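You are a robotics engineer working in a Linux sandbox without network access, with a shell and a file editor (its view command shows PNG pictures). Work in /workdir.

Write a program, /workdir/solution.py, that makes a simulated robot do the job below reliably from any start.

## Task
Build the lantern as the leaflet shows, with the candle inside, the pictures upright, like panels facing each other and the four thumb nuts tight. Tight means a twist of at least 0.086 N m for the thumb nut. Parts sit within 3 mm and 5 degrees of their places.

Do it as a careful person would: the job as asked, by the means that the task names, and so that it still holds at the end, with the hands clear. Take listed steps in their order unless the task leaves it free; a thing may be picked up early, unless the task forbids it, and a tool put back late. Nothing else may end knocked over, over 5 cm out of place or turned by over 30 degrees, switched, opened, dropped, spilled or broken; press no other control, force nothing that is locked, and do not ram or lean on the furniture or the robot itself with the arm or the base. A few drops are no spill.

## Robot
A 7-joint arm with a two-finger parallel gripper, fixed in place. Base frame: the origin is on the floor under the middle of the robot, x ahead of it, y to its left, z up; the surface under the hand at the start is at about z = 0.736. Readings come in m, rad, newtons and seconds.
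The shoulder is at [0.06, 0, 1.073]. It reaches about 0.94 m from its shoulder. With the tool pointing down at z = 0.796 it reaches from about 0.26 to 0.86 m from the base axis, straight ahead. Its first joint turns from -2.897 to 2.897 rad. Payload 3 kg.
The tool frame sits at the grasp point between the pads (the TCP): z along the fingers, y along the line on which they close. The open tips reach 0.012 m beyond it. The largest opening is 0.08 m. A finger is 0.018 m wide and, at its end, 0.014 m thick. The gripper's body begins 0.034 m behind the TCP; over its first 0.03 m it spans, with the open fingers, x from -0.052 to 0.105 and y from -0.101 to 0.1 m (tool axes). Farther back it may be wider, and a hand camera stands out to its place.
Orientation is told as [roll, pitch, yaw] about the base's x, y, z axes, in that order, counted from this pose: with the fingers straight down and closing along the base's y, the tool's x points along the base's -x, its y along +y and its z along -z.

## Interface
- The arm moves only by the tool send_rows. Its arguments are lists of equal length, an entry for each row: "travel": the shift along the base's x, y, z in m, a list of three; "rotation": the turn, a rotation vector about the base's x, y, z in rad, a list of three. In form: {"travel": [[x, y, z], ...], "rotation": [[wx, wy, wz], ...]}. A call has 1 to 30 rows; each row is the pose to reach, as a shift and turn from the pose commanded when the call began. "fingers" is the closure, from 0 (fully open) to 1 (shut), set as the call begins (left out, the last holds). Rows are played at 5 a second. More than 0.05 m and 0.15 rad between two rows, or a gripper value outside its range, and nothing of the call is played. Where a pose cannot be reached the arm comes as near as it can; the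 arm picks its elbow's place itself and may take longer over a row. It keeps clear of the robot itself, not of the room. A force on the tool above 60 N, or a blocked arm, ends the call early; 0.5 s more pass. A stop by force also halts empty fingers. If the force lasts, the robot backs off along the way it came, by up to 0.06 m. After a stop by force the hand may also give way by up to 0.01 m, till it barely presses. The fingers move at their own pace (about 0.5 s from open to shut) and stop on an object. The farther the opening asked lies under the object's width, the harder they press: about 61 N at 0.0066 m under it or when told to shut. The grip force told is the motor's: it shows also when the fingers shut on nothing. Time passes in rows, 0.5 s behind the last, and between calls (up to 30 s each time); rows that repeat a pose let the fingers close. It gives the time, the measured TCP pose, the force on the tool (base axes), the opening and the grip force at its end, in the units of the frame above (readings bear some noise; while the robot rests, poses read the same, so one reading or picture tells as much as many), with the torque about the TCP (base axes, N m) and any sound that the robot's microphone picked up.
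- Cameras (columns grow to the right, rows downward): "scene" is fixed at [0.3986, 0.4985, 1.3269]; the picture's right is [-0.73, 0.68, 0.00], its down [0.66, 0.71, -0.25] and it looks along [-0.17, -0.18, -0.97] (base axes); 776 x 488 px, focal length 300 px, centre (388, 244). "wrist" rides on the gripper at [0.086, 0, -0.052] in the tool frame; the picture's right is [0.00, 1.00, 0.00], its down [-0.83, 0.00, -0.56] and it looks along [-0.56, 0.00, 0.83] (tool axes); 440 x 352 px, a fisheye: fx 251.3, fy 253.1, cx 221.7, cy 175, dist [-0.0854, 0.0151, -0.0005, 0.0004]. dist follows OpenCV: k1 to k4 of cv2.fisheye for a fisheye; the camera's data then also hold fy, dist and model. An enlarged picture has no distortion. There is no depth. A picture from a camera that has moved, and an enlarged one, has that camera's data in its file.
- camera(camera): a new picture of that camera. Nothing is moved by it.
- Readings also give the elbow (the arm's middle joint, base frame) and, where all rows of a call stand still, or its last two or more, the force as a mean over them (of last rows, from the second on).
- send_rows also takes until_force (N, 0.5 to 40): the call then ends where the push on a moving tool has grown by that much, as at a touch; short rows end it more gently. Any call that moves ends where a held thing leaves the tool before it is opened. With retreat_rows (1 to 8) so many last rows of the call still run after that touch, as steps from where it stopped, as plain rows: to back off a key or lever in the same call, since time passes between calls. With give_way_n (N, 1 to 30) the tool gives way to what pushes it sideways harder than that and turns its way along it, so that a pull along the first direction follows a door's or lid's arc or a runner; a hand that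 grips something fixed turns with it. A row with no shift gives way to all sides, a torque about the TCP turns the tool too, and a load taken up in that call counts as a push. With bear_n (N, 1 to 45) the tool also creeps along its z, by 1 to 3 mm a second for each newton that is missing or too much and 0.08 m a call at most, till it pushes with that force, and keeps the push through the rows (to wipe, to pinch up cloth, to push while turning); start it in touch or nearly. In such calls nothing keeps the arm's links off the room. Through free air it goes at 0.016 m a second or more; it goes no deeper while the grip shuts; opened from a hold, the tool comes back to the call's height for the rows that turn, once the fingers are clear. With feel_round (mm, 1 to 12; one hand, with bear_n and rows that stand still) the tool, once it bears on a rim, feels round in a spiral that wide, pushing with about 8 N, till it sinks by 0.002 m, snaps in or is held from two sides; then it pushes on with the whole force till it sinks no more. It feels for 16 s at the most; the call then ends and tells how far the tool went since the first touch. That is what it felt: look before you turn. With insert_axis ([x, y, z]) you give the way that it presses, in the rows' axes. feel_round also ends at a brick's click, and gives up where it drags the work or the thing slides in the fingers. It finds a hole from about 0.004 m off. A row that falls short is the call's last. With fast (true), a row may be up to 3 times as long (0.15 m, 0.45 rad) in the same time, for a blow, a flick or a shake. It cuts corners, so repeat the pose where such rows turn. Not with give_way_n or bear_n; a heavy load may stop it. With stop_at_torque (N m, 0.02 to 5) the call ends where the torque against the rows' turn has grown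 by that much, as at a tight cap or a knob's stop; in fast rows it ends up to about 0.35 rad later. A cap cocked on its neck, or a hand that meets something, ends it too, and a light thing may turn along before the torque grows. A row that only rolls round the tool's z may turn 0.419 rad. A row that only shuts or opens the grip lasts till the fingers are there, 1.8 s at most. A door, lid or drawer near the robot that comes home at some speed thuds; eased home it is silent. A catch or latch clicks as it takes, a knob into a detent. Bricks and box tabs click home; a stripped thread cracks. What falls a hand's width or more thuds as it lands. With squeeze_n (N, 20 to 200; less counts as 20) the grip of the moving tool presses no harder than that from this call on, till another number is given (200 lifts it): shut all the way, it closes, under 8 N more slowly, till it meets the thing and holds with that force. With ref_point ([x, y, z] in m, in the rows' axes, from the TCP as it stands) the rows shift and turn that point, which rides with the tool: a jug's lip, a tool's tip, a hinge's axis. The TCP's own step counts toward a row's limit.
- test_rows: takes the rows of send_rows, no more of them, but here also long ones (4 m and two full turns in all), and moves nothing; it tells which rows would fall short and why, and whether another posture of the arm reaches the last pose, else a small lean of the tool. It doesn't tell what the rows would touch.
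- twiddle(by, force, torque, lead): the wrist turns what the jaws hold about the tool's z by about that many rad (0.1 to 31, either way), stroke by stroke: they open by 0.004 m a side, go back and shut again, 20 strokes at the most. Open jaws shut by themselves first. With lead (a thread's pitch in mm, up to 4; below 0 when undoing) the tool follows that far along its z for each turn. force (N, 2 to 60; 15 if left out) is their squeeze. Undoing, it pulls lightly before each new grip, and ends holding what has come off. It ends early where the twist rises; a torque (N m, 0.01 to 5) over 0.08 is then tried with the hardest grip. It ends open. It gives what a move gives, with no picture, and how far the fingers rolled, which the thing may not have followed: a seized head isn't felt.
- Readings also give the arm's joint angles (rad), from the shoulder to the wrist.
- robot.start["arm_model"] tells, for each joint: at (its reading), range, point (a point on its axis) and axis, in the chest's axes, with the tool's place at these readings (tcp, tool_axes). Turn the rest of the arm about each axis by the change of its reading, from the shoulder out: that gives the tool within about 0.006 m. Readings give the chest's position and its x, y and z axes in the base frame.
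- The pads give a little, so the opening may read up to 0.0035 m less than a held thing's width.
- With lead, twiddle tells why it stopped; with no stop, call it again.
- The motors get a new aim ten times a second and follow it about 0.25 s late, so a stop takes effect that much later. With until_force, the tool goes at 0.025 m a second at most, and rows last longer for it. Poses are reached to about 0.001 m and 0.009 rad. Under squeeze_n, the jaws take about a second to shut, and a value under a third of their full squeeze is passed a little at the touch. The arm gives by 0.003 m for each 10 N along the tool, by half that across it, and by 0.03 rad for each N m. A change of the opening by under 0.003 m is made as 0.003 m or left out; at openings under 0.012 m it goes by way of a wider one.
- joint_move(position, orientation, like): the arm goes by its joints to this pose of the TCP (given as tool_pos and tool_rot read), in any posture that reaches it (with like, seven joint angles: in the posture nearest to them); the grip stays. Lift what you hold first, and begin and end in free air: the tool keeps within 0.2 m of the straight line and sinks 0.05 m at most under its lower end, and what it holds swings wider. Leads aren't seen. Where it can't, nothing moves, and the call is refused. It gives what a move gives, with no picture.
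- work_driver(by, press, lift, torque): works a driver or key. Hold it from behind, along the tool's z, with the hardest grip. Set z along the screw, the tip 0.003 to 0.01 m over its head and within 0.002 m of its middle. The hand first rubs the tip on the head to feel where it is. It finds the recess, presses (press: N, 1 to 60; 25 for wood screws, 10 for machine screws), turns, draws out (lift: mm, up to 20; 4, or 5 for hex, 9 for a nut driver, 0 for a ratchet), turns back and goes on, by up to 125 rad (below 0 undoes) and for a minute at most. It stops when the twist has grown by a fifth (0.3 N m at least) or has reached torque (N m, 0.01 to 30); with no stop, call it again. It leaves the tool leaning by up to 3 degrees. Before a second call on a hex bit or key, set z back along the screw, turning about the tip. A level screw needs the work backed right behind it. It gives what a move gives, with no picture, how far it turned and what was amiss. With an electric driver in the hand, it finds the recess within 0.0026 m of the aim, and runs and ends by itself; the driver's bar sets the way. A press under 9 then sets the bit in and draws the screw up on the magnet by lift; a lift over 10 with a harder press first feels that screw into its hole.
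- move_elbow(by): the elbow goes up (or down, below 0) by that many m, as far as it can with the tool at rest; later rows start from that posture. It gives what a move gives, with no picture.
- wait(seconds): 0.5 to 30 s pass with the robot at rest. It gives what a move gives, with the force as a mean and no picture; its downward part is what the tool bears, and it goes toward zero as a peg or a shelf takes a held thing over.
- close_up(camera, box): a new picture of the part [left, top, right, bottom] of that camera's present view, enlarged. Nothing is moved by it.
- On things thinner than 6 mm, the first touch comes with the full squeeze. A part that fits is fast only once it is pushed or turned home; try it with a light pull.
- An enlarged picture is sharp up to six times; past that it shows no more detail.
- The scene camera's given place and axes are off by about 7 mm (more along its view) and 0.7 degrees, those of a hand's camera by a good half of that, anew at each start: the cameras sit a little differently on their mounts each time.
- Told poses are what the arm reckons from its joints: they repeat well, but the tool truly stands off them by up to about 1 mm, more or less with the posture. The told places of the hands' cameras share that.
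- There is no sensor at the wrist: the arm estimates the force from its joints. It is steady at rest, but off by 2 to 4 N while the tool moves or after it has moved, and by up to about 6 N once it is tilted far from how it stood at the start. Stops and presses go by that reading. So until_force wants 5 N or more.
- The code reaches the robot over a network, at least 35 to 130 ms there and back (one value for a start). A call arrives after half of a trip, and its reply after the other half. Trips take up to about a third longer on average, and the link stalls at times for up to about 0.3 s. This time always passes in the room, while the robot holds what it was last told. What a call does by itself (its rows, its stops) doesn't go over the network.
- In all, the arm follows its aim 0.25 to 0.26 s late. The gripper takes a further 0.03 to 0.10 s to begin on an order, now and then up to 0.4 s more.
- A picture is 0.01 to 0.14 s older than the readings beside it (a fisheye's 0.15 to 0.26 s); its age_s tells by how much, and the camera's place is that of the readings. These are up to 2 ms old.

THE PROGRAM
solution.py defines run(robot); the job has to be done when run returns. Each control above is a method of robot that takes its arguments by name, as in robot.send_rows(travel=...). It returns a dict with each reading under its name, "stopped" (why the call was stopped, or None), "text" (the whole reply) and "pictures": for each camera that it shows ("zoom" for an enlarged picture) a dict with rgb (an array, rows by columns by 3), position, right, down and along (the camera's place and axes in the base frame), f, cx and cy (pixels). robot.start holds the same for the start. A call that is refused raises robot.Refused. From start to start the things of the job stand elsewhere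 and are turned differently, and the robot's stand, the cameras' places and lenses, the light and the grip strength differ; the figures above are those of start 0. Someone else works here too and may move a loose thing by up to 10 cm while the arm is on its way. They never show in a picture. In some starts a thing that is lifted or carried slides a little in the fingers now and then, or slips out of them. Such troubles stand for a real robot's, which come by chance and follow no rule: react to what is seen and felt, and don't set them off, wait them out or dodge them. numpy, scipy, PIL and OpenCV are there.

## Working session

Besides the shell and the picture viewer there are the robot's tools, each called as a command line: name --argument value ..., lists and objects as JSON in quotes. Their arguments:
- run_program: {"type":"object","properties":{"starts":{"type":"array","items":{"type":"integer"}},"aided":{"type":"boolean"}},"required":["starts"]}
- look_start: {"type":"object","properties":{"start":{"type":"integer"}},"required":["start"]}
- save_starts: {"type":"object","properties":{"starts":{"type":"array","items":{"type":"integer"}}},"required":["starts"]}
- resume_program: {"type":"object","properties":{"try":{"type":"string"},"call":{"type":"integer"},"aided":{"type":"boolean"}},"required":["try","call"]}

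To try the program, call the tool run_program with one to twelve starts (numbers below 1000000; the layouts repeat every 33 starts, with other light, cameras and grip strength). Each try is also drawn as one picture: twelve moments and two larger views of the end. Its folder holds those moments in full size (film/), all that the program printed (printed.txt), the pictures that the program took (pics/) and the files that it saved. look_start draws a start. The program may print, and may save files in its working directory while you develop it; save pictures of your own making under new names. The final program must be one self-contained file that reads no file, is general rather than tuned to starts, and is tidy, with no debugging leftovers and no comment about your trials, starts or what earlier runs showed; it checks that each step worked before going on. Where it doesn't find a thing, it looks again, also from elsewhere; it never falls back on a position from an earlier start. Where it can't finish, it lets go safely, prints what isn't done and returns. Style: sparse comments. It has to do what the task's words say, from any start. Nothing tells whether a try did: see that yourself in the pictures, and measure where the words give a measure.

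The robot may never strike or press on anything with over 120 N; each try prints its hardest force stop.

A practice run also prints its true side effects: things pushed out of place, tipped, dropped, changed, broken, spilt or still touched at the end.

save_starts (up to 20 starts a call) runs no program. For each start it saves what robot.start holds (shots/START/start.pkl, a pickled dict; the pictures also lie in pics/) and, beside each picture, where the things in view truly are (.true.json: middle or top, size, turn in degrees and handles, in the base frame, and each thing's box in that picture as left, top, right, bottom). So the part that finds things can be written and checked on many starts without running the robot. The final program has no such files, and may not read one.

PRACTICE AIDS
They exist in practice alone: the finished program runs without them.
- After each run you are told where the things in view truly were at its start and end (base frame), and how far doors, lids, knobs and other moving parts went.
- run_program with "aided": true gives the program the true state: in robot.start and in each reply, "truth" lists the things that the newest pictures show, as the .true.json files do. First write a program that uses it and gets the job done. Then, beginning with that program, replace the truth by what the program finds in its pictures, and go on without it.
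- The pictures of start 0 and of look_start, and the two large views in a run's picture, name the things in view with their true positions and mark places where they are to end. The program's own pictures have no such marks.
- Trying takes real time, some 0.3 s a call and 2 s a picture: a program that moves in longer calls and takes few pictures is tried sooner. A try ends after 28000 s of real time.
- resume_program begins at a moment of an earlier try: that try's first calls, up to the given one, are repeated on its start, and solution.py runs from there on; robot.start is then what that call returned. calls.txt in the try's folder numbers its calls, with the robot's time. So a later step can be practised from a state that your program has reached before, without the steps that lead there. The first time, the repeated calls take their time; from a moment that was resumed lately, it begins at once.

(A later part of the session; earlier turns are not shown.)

run_program --starts '[0,1,3,9,13,16,20,25,24,31,23,18]' --aided true

```text
start 0: the program ran to its end; ended at 379 s after 223 calls; force stops 0; side effects: none; picture: runs/033_start0/film.png
truly, at the start (base frame, m): lantern base middle [0.467, 0.509, 0.817], turned -11.0 degrees; battery candle middle [0.613, 0.524, 0.769], turned 157.0 degrees; lantern roof middle [0.266, 0.473, 0.758], turned -8.0 degrees; grooved post middle [0.207, 0.604, 0.806], turned -8.0 degrees; red lantern panel middle [0.309, 0.589, 0.804], turned -8.0 degrees; grooved post middle [0.213, 0.649, 0.806], turned -8.0 degrees; cream lantern panel middle [0.315, 0.633, 0.804], turned -8.0 degrees; grooved post middle [0.219, 0.693, 0.806], turned -8.0 degrees; red lantern panel middle [0.321, 0.678, 0.804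], turned -8.0 degrees; grooved post middle [0.225, 0.738, 0.806], turned -8.0 degrees; cream lantern panel middle [0.327, 0.722, 0.804], turned -8.0 degrees; thumb nut middle [0.444, 0.35, 0.745], turned 43.0 degrees; thumb nut middle [0.443, 0.689, 0.745], turned -63.0 degrees; thumb nut middle [0.535, 0.291, 0.745], turned -29.0 degrees; thumb nut middle [0.46, 0.629, 0.745], turned -61.0 degrees; small pitcher middle [0.126, 0.507, 0.763], turned -7.0 degrees
truly, at the end (base frame, m): lantern base middle [0.476, 0.47, 0.817], turned -5.0 degrees; battery candle middle [0.533, 0.494, 0.793], turned 73.0 degrees; lantern roof middle [0.266, 0.473, 0.758], turned -8.0 degrees; grooved post middle [0.207, 0.604, 0.806], turned -8.0 degrees; red lantern panel middle [0.309, 0.589, 0.804], turned -8.0 degrees; grooved post middle [0.213, 0.649, 0.806], turned -8.0 degrees; cream lantern panel middle [0.315, 0.633, 0.804], turned -8.0 degrees; grooved post middle [0.219, 0.693, 0.806], turned -8.0 degrees; red lantern panel middle [0.321, 0.678, 0.804], turned -8.0 degrees; grooved post middle [0.225, 0.738, 0.806], turned -8.0 degrees; cream lantern panel middle [0.327, 0.722, 0.804], turned -8.0 degrees; thumb nut middle [0.444, 0.35, 0.745], turned 43.0 degrees; thumb nut middle [0.443, 0.689, 0.745], turned -63.0 degrees; thumb nut middle [0.535, 0.291, 0.745], turned -29.0 degrees; thumb nut middle [0.46, 0.629, 0.745], turned -61.0 degrees; parts rack middle [0.283, 0.662, 0.752], turned -8.0 degrees
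Not done: candle, nuts, posts, panels, roof (there is no way to take a candle).

start 1: the program ran to its end; ended at 4075 s after 1820 calls; force stops 0; side effects: none; picture: runs/033_start1/film.png
truly, at the start (base frame, m): lantern base middle [0.693, 0.226, 0.828], turned -50.0 degrees; battery candle middle [0.849, 0.251, 0.78], turned -99.0 degrees; lantern roof middle [0.487, 0.256, 0.769], turned -44.0 degrees; grooved post middle [0.508, 0.408, 0.817], turned -45.0 degrees; red lantern panel middle [0.579, 0.334, 0.815], turned -45.0 degrees; grooved post middle [0.54, 0.44, 0.817], turned -45.0 degrees; cream lantern panel middle [0.611, 0.365, 0.815], turned -45.0 degrees; grooved post middle [0.572, 0.471, 0.817], turned -45.0 degrees; red lantern panel middle [0.643, 0.397, 0.815], turned -45.0 degrees; grooved post middle [0.604, 0.503, 0.817], turned -45.0 degrees; cream lantern panel middle [0.675, 0.428, 0.815], turned -45.0 degrees; thumb nut middle [0.454, 0.371, 0.756], turned 118.0 degrees; thumb nut middle [0.79, 0.14, 0.756], turned 76.0 degrees; thumb nut middle [0.767, 0.088, 0.756], turned -133.0 degrees; thumb nut middle [0.557, 0.1, 0.756], turned 105.0 degrees; small pitcher middle [0.411, 0.413, 0.774], turned -44.0 degrees
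truly, at the end (base frame, m): lantern base middle [0.693, 0.228, 0.828], turned -50.0 degrees; lantern roof middle [0.693, 0.228, 0.914], turned -50.0 degrees; grooved post middle [0.767, 0.221, 0.829], turned 39.0 degrees; grooved post middle [0.7, 0.301, 0.829], turned 40.0 degrees; cream lantern panel middle [0.66, 0.268, 0.831], turned 40.0 degrees; grooved post middle [0.686, 0.154, 0.829], turned 40.0 degrees; red lantern panel middle [0.652, 0.194, 0.831], turned -50.0 degrees; grooved post middle [0.62, 0.234, 0.829], turned 130.0 degrees; thumb nut middle [0.449, 0.325, 0.756], turned -171.0 degrees; thumb nut middle [0.766, 0.221, 0.912], turned -28.0 degrees; thumb nut middle [0.7, 0.301, 0.912], turned 167.0 degrees; thumb nut middle [0.561, 0.181, 0.756], turned 10.0 degrees; small pitcher middle [0.411, 0.413, 0.774], turned -44.0 degrees; clay teapot middle [0.329, 0.374, 0.77], turned -44.0 degrees; tea strainer middle [0.473, 0.472, 0.761], turned -44.0 degrees; clay lid middle [0.356, 0.467, 0.76], turned -44.0 degrees
Not done: nuts (a nut was not found).

start 3: the program did not end by itself; ended at 194 s after 107 calls; force stops 0; side effects: none; picture: runs/033_start3/film.png
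truly, at the start (base frame, m): lantern base middle [0.518, 0.504, 0.812], turned 103.0 degrees; battery candle middle [0.531, 0.689, 0.764], turned 156.0 degrees; lantern roof middle [0.285, 0.474, 0.753], turned -26.0 degrees; grooved post middle [0.221, 0.624, 0.801], turned -16.0 degrees; red lantern panel middle [0.32, 0.594, 0.799], turned -16.0 degrees; grooved post middle [0.233, 0.667, 0.801], turned -16.0 degrees; cream lantern panel middle [0.332, 0.637, 0.799], turned -16.0 degrees; grooved post middle [0.246, 0.71, 0.801], turned -16.0 degrees; red lantern panel middle [0.344, 0.681, 0.799], turned -16.0 degrees; grooved post middle [0.258, 0.754, 0.801], turned -16.0 degrees; cream lantern panel middle [0.357, 0.724, 0.799], turned -16.0 degrees; thumb nut middle [0.549, 0.635, 0.74], turned -26.0 degrees; thumb nut middle [0.187, 0.565, 0.74], turned 121.0 degrees; thumb nut middle [0.402, 0.383, 0.74], turned -81.0 degrees; thumb nut middle [0.461, 0.377, 0.74], turned 99.0 degrees
truly, at the end (base frame, m): lantern base middle [0.547, 0.455, 0.812], turned 115.0 degrees; battery candle middle [0.541, 0.594, 0.75], turned -142.0 degrees; lantern roof middle [0.285, 0.474, 0.753], turned -26.0 degrees; grooved post middle [0.221, 0.624, 0.801], turned -16.0 degrees; red lantern panel middle [0.32, 0.594, 0.799], turned -16.0 degrees; grooved post middle [0.233, 0.667, 0.801], turned -16.0 degrees; cream lantern panel middle [0.332, 0.637, 0.799], turned -16.0 degrees; grooved post middle [0.246, 0.71, 0.801], turned -16.0 degrees; red lantern panel middle [0.344, 0.681, 0.799], turned -16.0 degrees; grooved post middle [0.258, 0.754, 0.801], turned -16.0 degrees; cream lantern panel middle [0.357, 0.724, 0.799], turned -16.0 degrees; thumb nut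 middle [0.549, 0.635, 0.74], turned -26.0 degrees; thumb nut middle [0.187, 0.565, 0.74], turned 121.0 degrees; thumb nut middle [0.402, 0.383, 0.74], turned -81.0 degrees; thumb nut middle [0.461, 0.377, 0.74], turned 99.0 degrees; parts rack middle [0.305, 0.67, 0.747], turned -16.0 degrees

start 9: the program ran to its end; ended at 2129 s after 1031 calls; force stops 0; side effects: none; picture: runs/033_start9/film.png
truly, at the start (base frame, m): lantern base middle [0.675, 0.522, 0.83], turned -5.0 degrees; battery candle middle [0.661, 0.394, 0.782], turned 59.0 degrees; lantern roof middle [0.461, 0.396, 0.771], turned -6.0 degrees; grooved post middle [0.359, 0.514, 0.819], turned 8.0 degrees; red lantern panel middle [0.461, 0.527, 0.817], turned 8.0 degrees; grooved post middle [0.353, 0.558, 0.819], turned 8.0 degrees; cream lantern panel middle [0.455, 0.571, 0.817], turned 8.0 degrees; grooved post middle [0.346, 0.603, 0.819], turned 8.0 degrees; red lantern panel middle [0.448, 0.616, 0.817], turned 8.0 degrees; grooved post middle [0.34, 0.647, 0.819], turned 8.0 degrees; cream lantern panel middle [0.442, 0.66, 0.817], turned 8.0 degrees; thumb nut middle [0.335, 0.362, 0.758], turned -167.0 degrees; thumb nut middle [0.313, 0.427, 0.758], turned -83.0 degrees; thumb nut middle [0.553, 0.598, 0.758], turned -144.0 degrees; thumb nut middle [0.724, 0.396, 0.758], turned 138.0 degrees; tea caddy middle [0.182, 0.536, 0.777], turned 3.0 degrees
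truly, at the end (base frame, m): lantern base middle [0.609, 0.435, 0.83], turned -69.0 degrees; lantern roof middle [0.609, 0.435, 0.916], turned -68.0 degrees; red lantern panel middle [0.561, 0.416, 0.833], turned -69.0 degrees; grooved post middle [0.58, 0.368, 0.831], turned 19.0 degrees; grooved post middle [0.542, 0.465, 0.831], turned 22.0 degrees; thumb nut middle [0.58, 0.368, 0.914], turned 107.0 degrees; thumb nut middle [0.541, 0.465, 0.914], turned 164.0 degrees; thumb nut middle [0.638, 0.503, 0.914], turned 91.0 degrees; thumb nut middle [0.676, 0.406, 0.914], turned -49.0 degrees; parts rack middle [0.417, 0.59, 0.765], turned 8.0 degrees; small pitcher middle [0.263, 0.454, 0.776], turned 3.0 degrees; tea strainer middle [0.262, 0.539, 0.763], turned 3.0 degrees; clay teapot middle [0.236, 0.368, 0.772], turned 3.0 degrees
The lantern is built and its four nuts are tight.

start 13: the program ran to its end; ended at 696 s after 441 calls; force stops 0; side effects: none; picture: runs/033_start13/film.png
truly, at the start (base frame, m): lantern base middle [0.619, 0.612, 0.83], turned 172.0 degrees; battery candle middle [0.647, 0.459, 0.782], turned -62.0 degrees; lantern roof middle [0.352, 0.452, 0.771], turned -9.0 degrees; grooved post middle [0.307, 0.575, 0.819], turned 15.0 degrees; red lantern panel middle [0.407, 0.601, 0.817], turned 15.0 degrees; grooved post middle [0.295, 0.619, 0.819], turned 15.0 degrees; cream lantern panel middle [0.395, 0.644, 0.817], turned 15.0 degrees; grooved post middle [0.283, 0.662, 0.819], turned 15.0 degrees; red lantern panel middle [0.383, 0.687, 0.817], turned 15.0 degrees; grooved post middle [0.272, 0.706, 0.819], turned 15.0 degrees; cream lantern panel middle [0.371, 0.731, 0.817], turned 15.0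 degrees; thumb nut middle [0.49, 0.485, 0.758], turned -172.0 degrees; thumb nut middle [0.478, 0.532, 0.758], turned 48.0 degrees; thumb nut middle [0.534, 0.439, 0.758], turned 29.0 degrees; thumb nut middle [0.578, 0.472, 0.758], turned 30.0 degrees; tasting cup middle [0.087, 0.394, 0.767], turned 5.0 degrees
truly, at the end (base frame, m): lantern base middle [0.53, 0.492, 0.83], turned 172.0 degrees; battery candle middle [0.53, 0.491, 0.802], turned -145.0 degrees; lantern roof middle [0.352, 0.452, 0.771], turned -9.0 degrees; grooved post middle [0.589, 0.536, 0.831], turned 82.0 degrees; red lantern panel middle [0.407, 0.601, 0.817], turned 15.0 degrees; grooved post middle [0.486, 0.552, 0.831], turned 82.0 degrees; cream lantern panel middle [0.397, 0.645, 0.817], turned 15.0 degrees; grooved post middle [0.329, 0.591, 0.767], turned -8.0 degrees; red lantern panel middle [0.383, 0.687, 0.817], turned 15.0 degrees; grooved post middle [0.573, 0.434, 0.831], turned 172.0 degrees; cream lantern panel middle [0.371, 0.731, 0.817], turned 15.0 degrees; thumb nut middle [0.244, 0.422, 0.758], turned 94.0 degrees; thumb nut middle [0.476, 0.387, 0.758], turned -31.0 degrees; thumb nut middle [0.254, 0.474, 0.758], turned -94.0 degrees; thumb nut middle [0.694, 0.417, 0.758], turned -150.0 degrees; parts rack middle [0.355, 0.658, 0.765], turned 15.0 degrees
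Not done: posts, panels, roof, nuts (there is no way to take a post).

start 16: the program ran to its end; ended at 2050 s after 933 calls; force stops 0; side effects: none; picture: runs/033_start16/film.png
truly, at the start (base frame, m): lantern base middle [0.671, 0.61, 0.828], turned -14.0 degrees; battery candle middle [0.525, 0.566, 0.78], turned -10.0 degrees; lantern roof middle [0.407, 0.435, 0.769], turned -1.0 degrees; grooved post middle [0.3, 0.57, 0.817], turned -8.0 degrees; red lantern panel middle [0.402, 0.554, 0.815], turned -8.0 degrees; grooved post middle [0.306, 0.614, 0.817], turned -8.0 degrees; cream lantern panel middle [0.408, 0.599, 0.815], turned -8.0 degrees; grooved post middle [0.312, 0.659, 0.817], turned -8.0 degrees; red lantern panel middle [0.414, 0.643, 0.815], turned -8.0 degrees; grooved post middle [0.318, 0.703, 0.817], turned -8.0 degrees; cream lantern panel middle [0.42, 0.688, 0.815], turned -8.0 degrees; thumb nut middle [0.308, 0.426, 0.756], turned 99.0 degrees; thumb nut middle [0.697, 0.394, 0.756], turned -39.0 degrees; thumb nut middle [0.622, 0.451, 0.756], turned 124.0 degrees; thumb nut middle [0.646, 0.372, 0.756], turned -162.0 degrees; small pitcher middle [0.227, 0.492, 0.775], turned -1.0 degrees
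truly, at the end (base frame, m): lantern base middle [0.539, 0.426, 0.828], turned -3.0 degrees; lantern roof middle [0.539, 0.426, 0.914], turned -3.0 degrees; grooved post middle [0.594, 0.476, 0.829], turned -3.0 degrees; red lantern panel middle [0.537, 0.375, 0.831], turned -3.0 degrees; grooved post middle [0.491, 0.481, 0.829], turned 88.0 degrees; grooved post middle [0.588, 0.372, 0.829], turned 87.0 degrees; red lantern panel middle [0.543, 0.479, 0.831], turned 177.0 degrees; grooved post middle [0.485, 0.377, 0.829], turned 87.0 degrees; cream lantern panel middle [0.489, 0.43, 0.831], turned 87.0 degrees; thumb nut middle [0.485, 0.377, 0.912], turned -53.0 degrees; thumb nut middle [0.594, 0.475, 0.912], turned -167.0 degrees; thumb nut middle [0.49, 0.481, 0.912], turned -170.0 degrees; thumb nut middle [0.589, 0.371, 0.912], turned 137.0 degrees
The lantern is built and its four nuts are tight.

start 20: the program ran to its end; ended at 769 s after 473 calls; force stops 1, the hardest at 60 N; side effects: none; picture: runs/033_start20/film.png
truly, at the start (base frame, m): lantern base middle [0.433, -0.723, 0.825], turned -98.0 degrees; battery candle middle [0.262, -0.73, 0.777], turned 10.0 degrees; lantern roof middle [0.28, -0.497, 0.766], turned -91.0 degrees; grooved post middle [0.406, -0.415, 0.814], turned -80.0 degrees; red lantern panel middle [0.423, -0.516, 0.812], turned -80.0 degrees; grooved post middle [0.45, -0.407, 0.814], turned -80.0 degrees; cream lantern panel middle [0.467, -0.508, 0.812], turned -80.0 degrees; grooved post middle [0.495, -0.399, 0.814], turned -80.0 degrees; red lantern panel middle [0.511, -0.501, 0.812], turned -80.0 degrees; grooved post middle [0.539, -0.391, 0.814], turned -80.0 degrees; cream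 lantern panel middle [0.555, -0.493, 0.812], turned -80.0 degrees; thumb nut middle [0.191, -0.74, 0.753], turned -35.0 degrees; thumb nut middle [0.328, -0.648, 0.753], turned 55.0 degrees; thumb nut middle [0.319, -0.754, 0.753], turned 129.0 degrees; thumb nut middle [0.283, -0.62, 0.753], turned 157.0 degrees; tea caddy middle [0.452, -0.227, 0.772], turned -95.0 degrees
truly, at the end (base frame, m): lantern base middle [0.271, -0.662, 0.825], turned -93.0 degrees; battery candle middle [0.271, -0.663, 0.797], turned 96.0 degrees; lantern roof middle [0.28, -0.497, 0.766], turned -91.0 degrees; grooved post middle [0.321, -0.717, 0.826], turned 177.0 degrees; red lantern panel middle [0.427, -0.515, 0.812], turned -80.0 degrees; grooved post middle [0.217, -0.712, 0.826], turned 177.0 degrees; cream lantern panel middle [0.466, -0.508, 0.812], turned -80.0 degrees; grooved post middle [0.325, -0.612, 0.826], turned 177.0 degrees; red lantern panel middle [0.511, -0.5, 0.812], turned -80.0 degrees; grooved post middle [0.371, -0.592, 0.754], turned -91.0 degrees; cream lantern panel middle [0.555, -0.492, 0.812], turned -80.0 degrees; thumb nut middle [0.469, -0.616, 0.753], turned 0.0 degrees; thumb nut middle [0.538, -0.605, 0.753], turned 121.0 degrees; thumb nut middle [0.265, -0.398, 0.753], turned -41.0 degrees; thumb nut middle [0.218, -0.335, 0.753], turned 120.0 degrees; parts rack middle [0.484, -0.469, 0.76], turned -80.0 degrees
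Not done: posts, panels, roof, nuts (there is no way to take a post).

start 25: the program ran to its end; ended at 1970 s after 888 calls; force stops 0; side effects: none; picture: runs/033_start25/film.png
truly, at the start (base frame, m): lantern base middle [0.583, 0.112, 0.815], turned -76.0 degrees; battery candle middle [0.382, 0.092, 0.767], turned -35.0 degrees; lantern roof middle [0.428, 0.26, 0.757], turned -95.0 degrees; grooved post middle [0.548, 0.378, 0.805], turned -78.0 degrees; red lantern panel middle [0.568, 0.277, 0.802], turned -78.0 degrees; grooved post middle [0.592, 0.388, 0.805], turned -78.0 degrees; cream lantern panel middle [0.612, 0.287, 0.802], turned -78.0 degrees; grooved post middle [0.636, 0.397, 0.805], turned -78.0 degrees; red lantern panel middle [0.656, 0.296, 0.802], turned -78.0 degrees; grooved post middle [0.68, 0.407, 0.805], turned -78.0 degrees; cream lantern panel middle [0.7, 0.306, 0.802], turned -78.0 degrees; thumb nut middle [0.54, -0.015, 0.743], turned 59.0 degrees; thumb nut middle [0.732, 0.197, 0.743], turned 80.0 degrees; thumb nut middle [0.472, 0.148, 0.743], turned -153.0 degrees; thumb nut middle [0.59, -0.012, 0.743], turned 126.0 degrees; small pitcher middle [0.442, 0.426, 0.762], turned -76.0 degrees
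truly, at the end (base frame, m): lantern base middle [0.721, -0.011, 0.815], turned -78.0 degrees; lantern roof middle [0.721, -0.012, 0.902], turned -168.0 degrees; grooved post middle [0.761, 0.051, 0.817], turned 12.0 degrees; cream lantern panel middle [0.711, 0.04, 0.818], turned -168.0 degrees; grooved post middle [0.682, -0.073, 0.817], turned -79.0 degrees; red lantern panel middle [0.671, -0.023, 0.818], turned -77.0 degrees; grooved post middle [0.659, 0.029, 0.817], turned 12.0 degrees; thumb nut middle [0.761, 0.051, 0.899], turned -178.0 degrees; thumb nut middle [0.66, 0.029, 0.899], turned -178.0 degrees; thumb nut middle [0.783, -0.051, 0.899], turned 170.0 degrees; thumb nut middle [0.682, -0.073, 0.899], turned 43.0 degrees; leaflet middle [0.88, 0.194, 0.867], turned -75.0 degrees; tea towel middle [0.664, -0.218, 0.754], its own corners [[0.75, -0.194, 0.737], [0.735, -0.29, 0.735], [0.733, -0.256, 0.768], [0.58, -0.171, 0.735]], 25% lying open; parts rack middle [0.628, 0.326, 0.751], turned -78.0 degrees
The lantern is built and its four nuts are tight.

start 24: the program ran to its end; ended at 2357 s after 1079 calls; force stops 0; side effects: none; picture: runs/033_start24/film.png
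truly, at the start (base frame, m): lantern base middle [0.632, 0.457, 0.827], turned 166.0 degrees; battery candle middle [0.663, 0.328, 0.779], turned 62.0 degrees; lantern roof middle [0.408, 0.375, 0.768], turned -13.0 degrees; grooved post middle [0.354, 0.503, 0.816], turned -9.0 degrees; red lantern panel middle [0.456, 0.486, 0.814], turned -9.0 degrees; grooved post middle [0.361, 0.548, 0.816], turned -9.0 degrees; cream lantern panel middle [0.463, 0.53, 0.814], turned -9.0 degrees; grooved post middle [0.368, 0.592, 0.816], turned -9.0 degrees; red lantern panel middle [0.469, 0.575, 0.814], turned -9.0 degrees; grooved post middle [0.375, 0.637, 0.816], turned -9.0 degrees; cream lantern panel middle [0.476, 0.619, 0.814], turned -9.0 degrees; thumb nut middle [0.625, 0.6, 0.755], turned 44.0 degrees; thumb nut middle [0.536, 0.325, 0.755], turned 6.0 degrees; thumb nut middle [0.68, 0.256, 0.755], turned -168.0 degrees; thumb nut middle [0.603, 0.311, 0.755], turned -117.0 degrees; small pitcher middle [0.262, 0.435, 0.773], turned -7.0 degrees
truly, at the end (base frame, m): lantern base middle [0.593, 0.361, 0.827], turned -159.0 degrees; lantern roof middle [0.593, 0.361, 0.913], turned 21.0 degrees; grooved post middle [0.622, 0.428, 0.828], turned 111.0 degrees; red lantern panel middle [0.573, 0.409, 0.83], turned -159.0 degrees; grooved post middle [0.66, 0.332, 0.828], turned 113.0 degrees; cream lantern panel middle [0.543, 0.343, 0.83], turned 111.0 degrees; grooved post middle [0.525, 0.39, 0.828], turned 112.0 degrees; red lantern panel middle [0.61, 0.312, 0.83], turned 21.0 degrees; grooved post middle [0.563, 0.294, 0.828], turned 111.0 degrees; thumb nut middle [0.525, 0.391, 0.911], turned 103.0 degrees; thumb nut middle [0.66, 0.332, 0.911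], turned 83.0 degrees; thumb nut middle [0.563, 0.294, 0.911], turned -179.0 degrees; thumb nut middle [0.622, 0.429, 0.911], turned 49.0 degrees; parts rack middle [0.432, 0.559, 0.762], turned -9.0 degrees
The lantern is built and its four nuts are tight.

start 31: the program ran to its end; ended at 1956 s after 935 calls; force stops 0; side effects: none; picture: runs/033_start31/film.png
truly, at the start (base frame, m): lantern base middle [0.514, 0.653, 0.828], turned -6.0 degrees; battery candle middle [0.508, 0.432, 0.78], turned 151.0 degrees; lantern roof middle [0.302, 0.425, 0.77], turned -7.0 degrees; grooved post middle [0.232, 0.553, 0.818], turned 0.0 degrees; red lantern panel middle [0.335, 0.551, 0.815], turned 0.0 degrees; grooved post middle [0.232, 0.598, 0.818], turned 0.0 degrees; cream lantern panel middle [0.335, 0.596, 0.815], turned 0.0 degrees; grooved post middle [0.232, 0.643, 0.818], turned 0.0 degrees; red lantern panel middle [0.335, 0.641, 0.815], turned 0.0 degrees; grooved post middle [0.232, 0.688, 0.818], turned 0.0 degrees; cream lantern panel middle [0.335, 0.686, 0.815], turned 0.0 degrees; thumb nut middle [0.435, 0.517, 0.756], turned 142.0 degrees; thumb nut middle [0.611, 0.525, 0.756], turned 67.0 degrees; thumb nut middle [0.528, 0.534, 0.756], turned 61.0 degrees; thumb nut middle [0.628, 0.483, 0.756], turned 159.0 degrees; clay lid middle [0.085, 0.479, 0.76], turned 2.0 degrees
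truly, at the end (base frame, m): lantern base middle [0.486, 0.541, 0.828], turned -8.0 degrees; lantern roof middle [0.487, 0.541, 0.915], turned -8.0 degrees; grooved post middle [0.442, 0.599, 0.83], turned 81.0 degrees; cream lantern panel middle [0.435, 0.549, 0.831], turned 82.0 degrees; grooved post middle [0.53, 0.482, 0.83], turned -10.0 degrees; red lantern panel middle [0.479, 0.49, 0.831], turned -8.0 degrees; grooved post middle [0.427, 0.497, 0.83], turned 82.0 degrees; thumb nut middle [0.545, 0.585, 0.912], turned -132.0 degrees; thumb nut middle [0.442, 0.6, 0.912], turned -104.0 degrees; thumb nut middle [0.53, 0.482, 0.912], turned -131.0 degrees; thumb nut middle [0.427, 0.497, 0.912], turned -60.0 degrees; parts rack middle [0.3, 0.623, 0.764], turned -1.0 degrees; tea towel middle [0.839, 0.562, 0.767], its own corners [[0.834, 0.651, 0.75], [0.924, 0.617, 0.748], [0.89, 0.622, 0.782], [0.775, 0.491, 0.749]], 25% lying open; leaflet middle [0.441, 0.852, 0.88], turned -1.0 degrees
The lantern is built and its four nuts are tight.

start 23: the program ran to its end; ended at 1566 s after 761 calls; force stops 0; side effects: none; picture: runs/033_start23/film.png
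truly, at the start (base frame, m): lantern base middle [0.586, 0.225, 0.815], turned -57.0 degrees; battery candle middle [0.773, 0.242, 0.767], turned -124.0 degrees; lantern roof middle [0.366, 0.29, 0.756], turned 32.0 degrees; grooved post middle [0.433, 0.437, 0.804], turned -52.0 degrees; red lantern panel middle [0.495, 0.355, 0.802], turned -52.0 degrees; grooved post middle [0.468, 0.465, 0.804], turned -52.0 degrees; cream lantern panel middle [0.531, 0.383, 0.802], turned -52.0 degrees; grooved post middle [0.504, 0.493, 0.804], turned -52.0 degrees; red lantern panel middle [0.566, 0.411, 0.802], turned -52.0 degrees; grooved post middle [0.539, 0.521, 0.804], turned -52.0 degrees; cream lantern panel middle [0.601, 0.439, 0.802], turned -52.0 degrees; thumb nut middle [0.551, 0.053, 0.743], turned -174.0 degrees; thumb nut middle [0.664, 0.328, 0.743], turned 125.0 degrees; thumb nut middle [0.484, 0.068, 0.743], turned -105.0 degrees; thumb nut middle [0.38, 0.162, 0.743], turned 33.0 degrees
truly, at the end (base frame, m): lantern base middle [0.586, 0.226, 0.815], turned -57.0 degrees; lantern roof middle [0.586, 0.226, 0.901], turned 33.0 degrees; grooved post middle [0.602, 0.298, 0.816], turned -58.0 degrees; cream lantern panel middle [0.558, 0.27, 0.818], turned 33.0 degrees; grooved post middle [0.514, 0.242, 0.816], turned 121.0 degrees; thumb nut middle [0.602, 0.298, 0.899], turned 162.0 degrees; thumb nut middle [0.571, 0.154, 0.899], turned -172.0 degrees; thumb nut middle [0.658, 0.211, 0.899], turned 179.0 degrees; thumb nut middle [0.57, 0.174, 0.899], turned -44.0 degrees; parts rack middle [0.527, 0.425, 0.75], turned -51.0 degrees; small pitcher middle [0.333, 0.454, 0.761], turned -50.0 degrees; tea strainer middle [0.4, 0.506, 0.748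], turned -50.0 degrees; leaflet middle [0.846, 0.422, 0.866], turned -57.0 degrees
EXC ValueError('max() iterable argument is empty')

start 18: the program ran to its end; ended at 3382 s after 1559 calls; force stops 0; side effects: none; picture: runs/033_start18/film.png
truly, at the start (base frame, m): lantern base middle [0.449, 0.49, 0.817], turned -24.0 degrees; battery candle middle [0.461, 0.306, 0.769], turned -153.0 degrees; lantern roof middle [0.203, 0.493, 0.759], turned -37.0 degrees; grooved post middle [0.222, 0.636, 0.807], turned -40.0 degrees; red lantern panel middle [0.3, 0.569, 0.804], turned -40.0 degrees; grooved post middle [0.251, 0.67, 0.807], turned -40.0 degrees; cream lantern panel middle [0.329, 0.603, 0.804], turned -40.0 degrees; grooved post middle [0.279, 0.705, 0.807], turned -40.0 degrees; red lantern panel middle [0.357, 0.638, 0.804], turned -40.0 degrees; grooved post middle [0.308, 0.74, 0.807], turned -40.0 degrees; cream lantern panel middle [0.386, 0.673, 0.804], turned -40.0 degrees; thumb nut middle [0.296, 0.353, 0.745], turned 9.0 degrees; thumb nut middle [0.563, 0.435, 0.745], turned 27.0 degrees; thumb nut middle [0.417, 0.367, 0.745], turned -126.0 degrees; thumb nut middle [0.368, 0.294, 0.745], turned 25.0 degrees; clay teapot middle [0.045, 0.565, 0.759], turned -35.0 degrees
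truly, at the end (base frame, m): lantern base middle [0.451, 0.491, 0.817], turned -26.0 degrees; lantern roof middle [0.451, 0.491, 0.904], turned -27.0 degrees; grooved post middle [0.427, 0.561, 0.819], turned 63.0 degrees; cream lantern panel middle [0.403, 0.513, 0.821], turned -115.0 degrees; grooved post middle [0.474, 0.421, 0.819], turned 64.0 degrees; red lantern panel middle [0.428, 0.444, 0.82], turned -26.0 degrees; thumb nut middle [0.25, 0.366, 0.746], turned 8.0 degrees; thumb nut middle [0.729, 0.376, 0.745], turned -6.0 degrees; thumb nut middle [0.52, 0.514, 0.901], turned -138.0 degrees; thumb nut middle [0.427, 0.561, 0.901], turned -127.0 degrees; clay teapot middle [0.045, 0.565, 0.759], turned -35.0 degrees; small pitcher middle [0.12, 0.616, 0.764], turned -35.0 degrees; parts rack middle [0.316, 0.642, 0.753], turned -39.0 degrees
Not done: nuts (a nut was not found).
```

```bash
cd /workdir; tail -8 runs/033_start3/log.txt | cut -c1-200; cat runs/033_start3/printed.txt | tail -5; ls runs/033_start3; tail -2 runs/033_start3/calls.txt | cut -c1-200; tail -12 runs/033_start23/log.txt | cut -c1-160; for s in 0 1 9 13 16 18 20 23 24 25 31; do echo "== $s"; grep -E "TROUBLE|INJECT|FORCED|inspect|left the tool|passed its" runs/033_start$s/log.txt | sed -E 's/ [0-9]+s\] +/] /' | cut -c1-90 | head -12; done
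```

```text
[107 325s] find
[107 328s]     sight candle tilt 0.0 dz 0.000 [0.3, 0.35, 0.17, 0.22, 0.46]
[107 332s]     sight candle tilt 1.6 dz 0.000 [0.7, 0.59, 0.27, 0.14, 0.18, 0.26]
[107 332s]     match nut 0.64 [0.1, -0.1, 0.0]
[107 332s]     match nut 0.63 [0.1, -0.1, 0.0]
[107 333s]     match nut 0.49 [0.0, -0.0, 0.0]
[107 333s]     match nut 0.61 [-0.1, -0.1, 0.0]
[107 333s] bring_base
calls.txt
ck107.pkl
ck40.pkl
ck61.pkl
film
film.png
log.txt
pics
printed.txt
solution.py
106 193.8 s close_up
107 193.8 s close_up
                         ~^^^^^^^^^^^^^
  File "solution.py", line 1849, in g
    try: r=f(self,*a,**k)
           ~^^^^^^^^^^^^^
  File "solution.py", line 1716, in bring_base
    scene.site = site = choose_site(scene, may_park) if grips else None
                        ~~~~~~~~~~~^^^^^^^^^^^^^^^^^
  File "solution.py", line 1524, in choose_site
    if may_park and max(bother.values()) > 4:
                    ~~~^^^^^^^^^^^^^^^^^
ValueError: max() iterable argument is empty

== 0
[74] INJECT candle 24 48 [537.7, 494.1, 952.5]
[78] TROUBLE install the arm was stopped on its way
[107] TROUBLE install there is no way to take a candle
[135] TROUBLE install there is no way to take a candle
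[163] TROUBLE install there is no way to take a candle
[192] TROUBLE install there is no way to take a candle
[220] TROUBLE install there is no way to take a candle
== 1
[143] INJECT post 18 29 [698.6, 269.7, 1040.3]
[147] TROUBLE install the arm was stopped on its way
[483] TROUBLE take the nut is not where it was
[675] INJECT nut 9 26 [461.1, 327.2, 796.4]
[679] TROUBLE set_down the arm was stopped on its way
[716] inspect nut [643.8, 357.6, 758.8] 0.35 err 172.6
[723] inspect nut [449.8, 319.8, 758.8] 0.41 err 1.1
[730] inspect nut [454.7, 322.3, 755.6] 0.35 err 0.8
[765] inspect nut [449.7, 325.5, 755.6] 0.33 err 3.3
[772] inspect nut [450.7, 319.9, 758.8] 0.39 err 1.4
[779] inspect nut [240.2, 688.3, 755.6] 0.18 err 426.3
[813] inspect nut [454.0, 324.4, 755.6] 0.36 err 3.2
== 9
[52] INJECT candle 7 17 [515.8, 371.6, 848.1]
[56] TROUBLE set_down the arm was stopped on its way
[624] INJECT nut 26 41 [579.0, 485.2, 946.3]
[628] TROUBLE set_down the arm was stopped on its way
[670] send_rows {} stop: stopped in row 5: the held thing left the tool; the commanded pos
[670] TROUBLE bring_base the arm was stopped on its way
[713] send_rows {} stop: stopped in row 5: the held thing left the tool; the commanded pos
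[713] TROUBLE bring_base the arm was stopped on its way
== 13
[235] INJECT post 7 25 [293.4, 654.4, 1042.7]
[239] TROUBLE install the arm was stopped on its way
[298] TROUBLE install there is no way to take a post
[326] TROUBLE install there is no way to take a post
[354] TROUBLE install there is no way to take a post
[382] TROUBLE install there is no way to take a post
[410] TROUBLE install there is no way to take a post
[438] TROUBLE install there is no way to take a post
== 16
[133] INJECT post 14 29 [447.6, 530.7, 1039.3]
[137] TROUBLE install the arm was stopped on its way
[628] FORCED MOVE
[660] INJECT nut 17 42 [369.9, 366.1, 946.3]
[664] TROUBLE set_down the arm was stopped on its way
[778] TROUBLE take the nut is not where it was
== 18
[50] INJECT candle 17 46 [457.1, 354.7, 953.2]
[54] TROUBLE install the arm was stopped on its way
[563] FORCED MOVE
[576] send_rows {} stop: stopped in row 4: the held thing left the tool; the commanded pos
[576] INJECT nut 16 45 [563.1, 435.7, 883.3]
[580] TROUBLE set_down the arm was stopped on its way
[624] send_rows {} stop: stopped in row 4: the held thing left the tool; the commanded pos
[624] TROUBLE set_down the arm was stopped on its way
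[663] inspect nut [249.0, 367.3, 747.6] 0.37 err 2.2
[670] inspect nut [252.4, 367.0, 744.4] 0.34 err 2.0
[677] inspect nut [78.5, 801.8, 744.4] 0.23 err 458.5
[711] inspect nut [247.8, 367.8, 744.4] 0.41 err 2.1
== 20
[154] send_rows {} stop: stopped in row 13: the force on the tool passed its limit at 60 N
[154] TROUBLE set_down the arm was stopped on its way
[325] INJECT post 26 46 [346.3, -522.1, 1038.2]
[329] TROUBLE install the arm was stopped on its way
[358] TROUBLE install there is no way to take a post
[386] TROUBLE install there is no way to take a post
[414] TROUBLE install there is no way to take a post
[442] TROUBLE install there is no way to take a post
[470] TROUBLE install there is no way to take a post
== 23
[132] INJECT post 7 29 [472.6, 460.4, 1028.6]
[136] TROUBLE install the arm was stopped on its way
[339] send_rows {} stop: stopped in row 4: the held thing left the tool; the commanded pos
[339] TROUBLE install the arm was stopped on its way
[727] INJECT nut 27 40 [577.1, 174.5, 972.3]
[731] TROUBLE set_down the arm was stopped on its way
== 24
[52] INJECT candle 6 14 [749.4, 262.9, 864.8]
[56] TROUBLE set_down the arm was stopped on its way
[92] inspect candle [195.6, 528.8, 778.4] 0.34 err 670.8
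[99] inspect candle [483.7, 495.5, 772.5] 0.12 err 415.1
[536] TROUBLE take the nut is not where it was
[707] FORCED MOVE
[740] INJECT nut 21 34 [418.0, 389.8, 885.5]
[744] TROUBLE set_down the arm was stopped on its way
[806] send_rows {} stop: stopped in row 5: the held thing left the tool; the commanded pos
[806] TROUBLE set_down the arm was stopped on its way
== 25
[151] INJECT post 19 30 [674.8, 42.4, 1028.3]
[155] TROUBLE install the arm was stopped on its way
[605] INJECT nut 12 35 [565.6, 45.6, 864.0]
[609] TROUBLE set_down the arm was stopped on its way
[641] TROUBLE take the nut is not where it was
== 31
[233] INJECT post 14 29 [356.5, 575.9, 1040.5]
[237] TROUBLE install the arm was stopped on its way
[763] INJECT nut 8 30 [601.1, 473.6, 957.4]
[767] TROUBLE set_down the arm was stopped on its way
```

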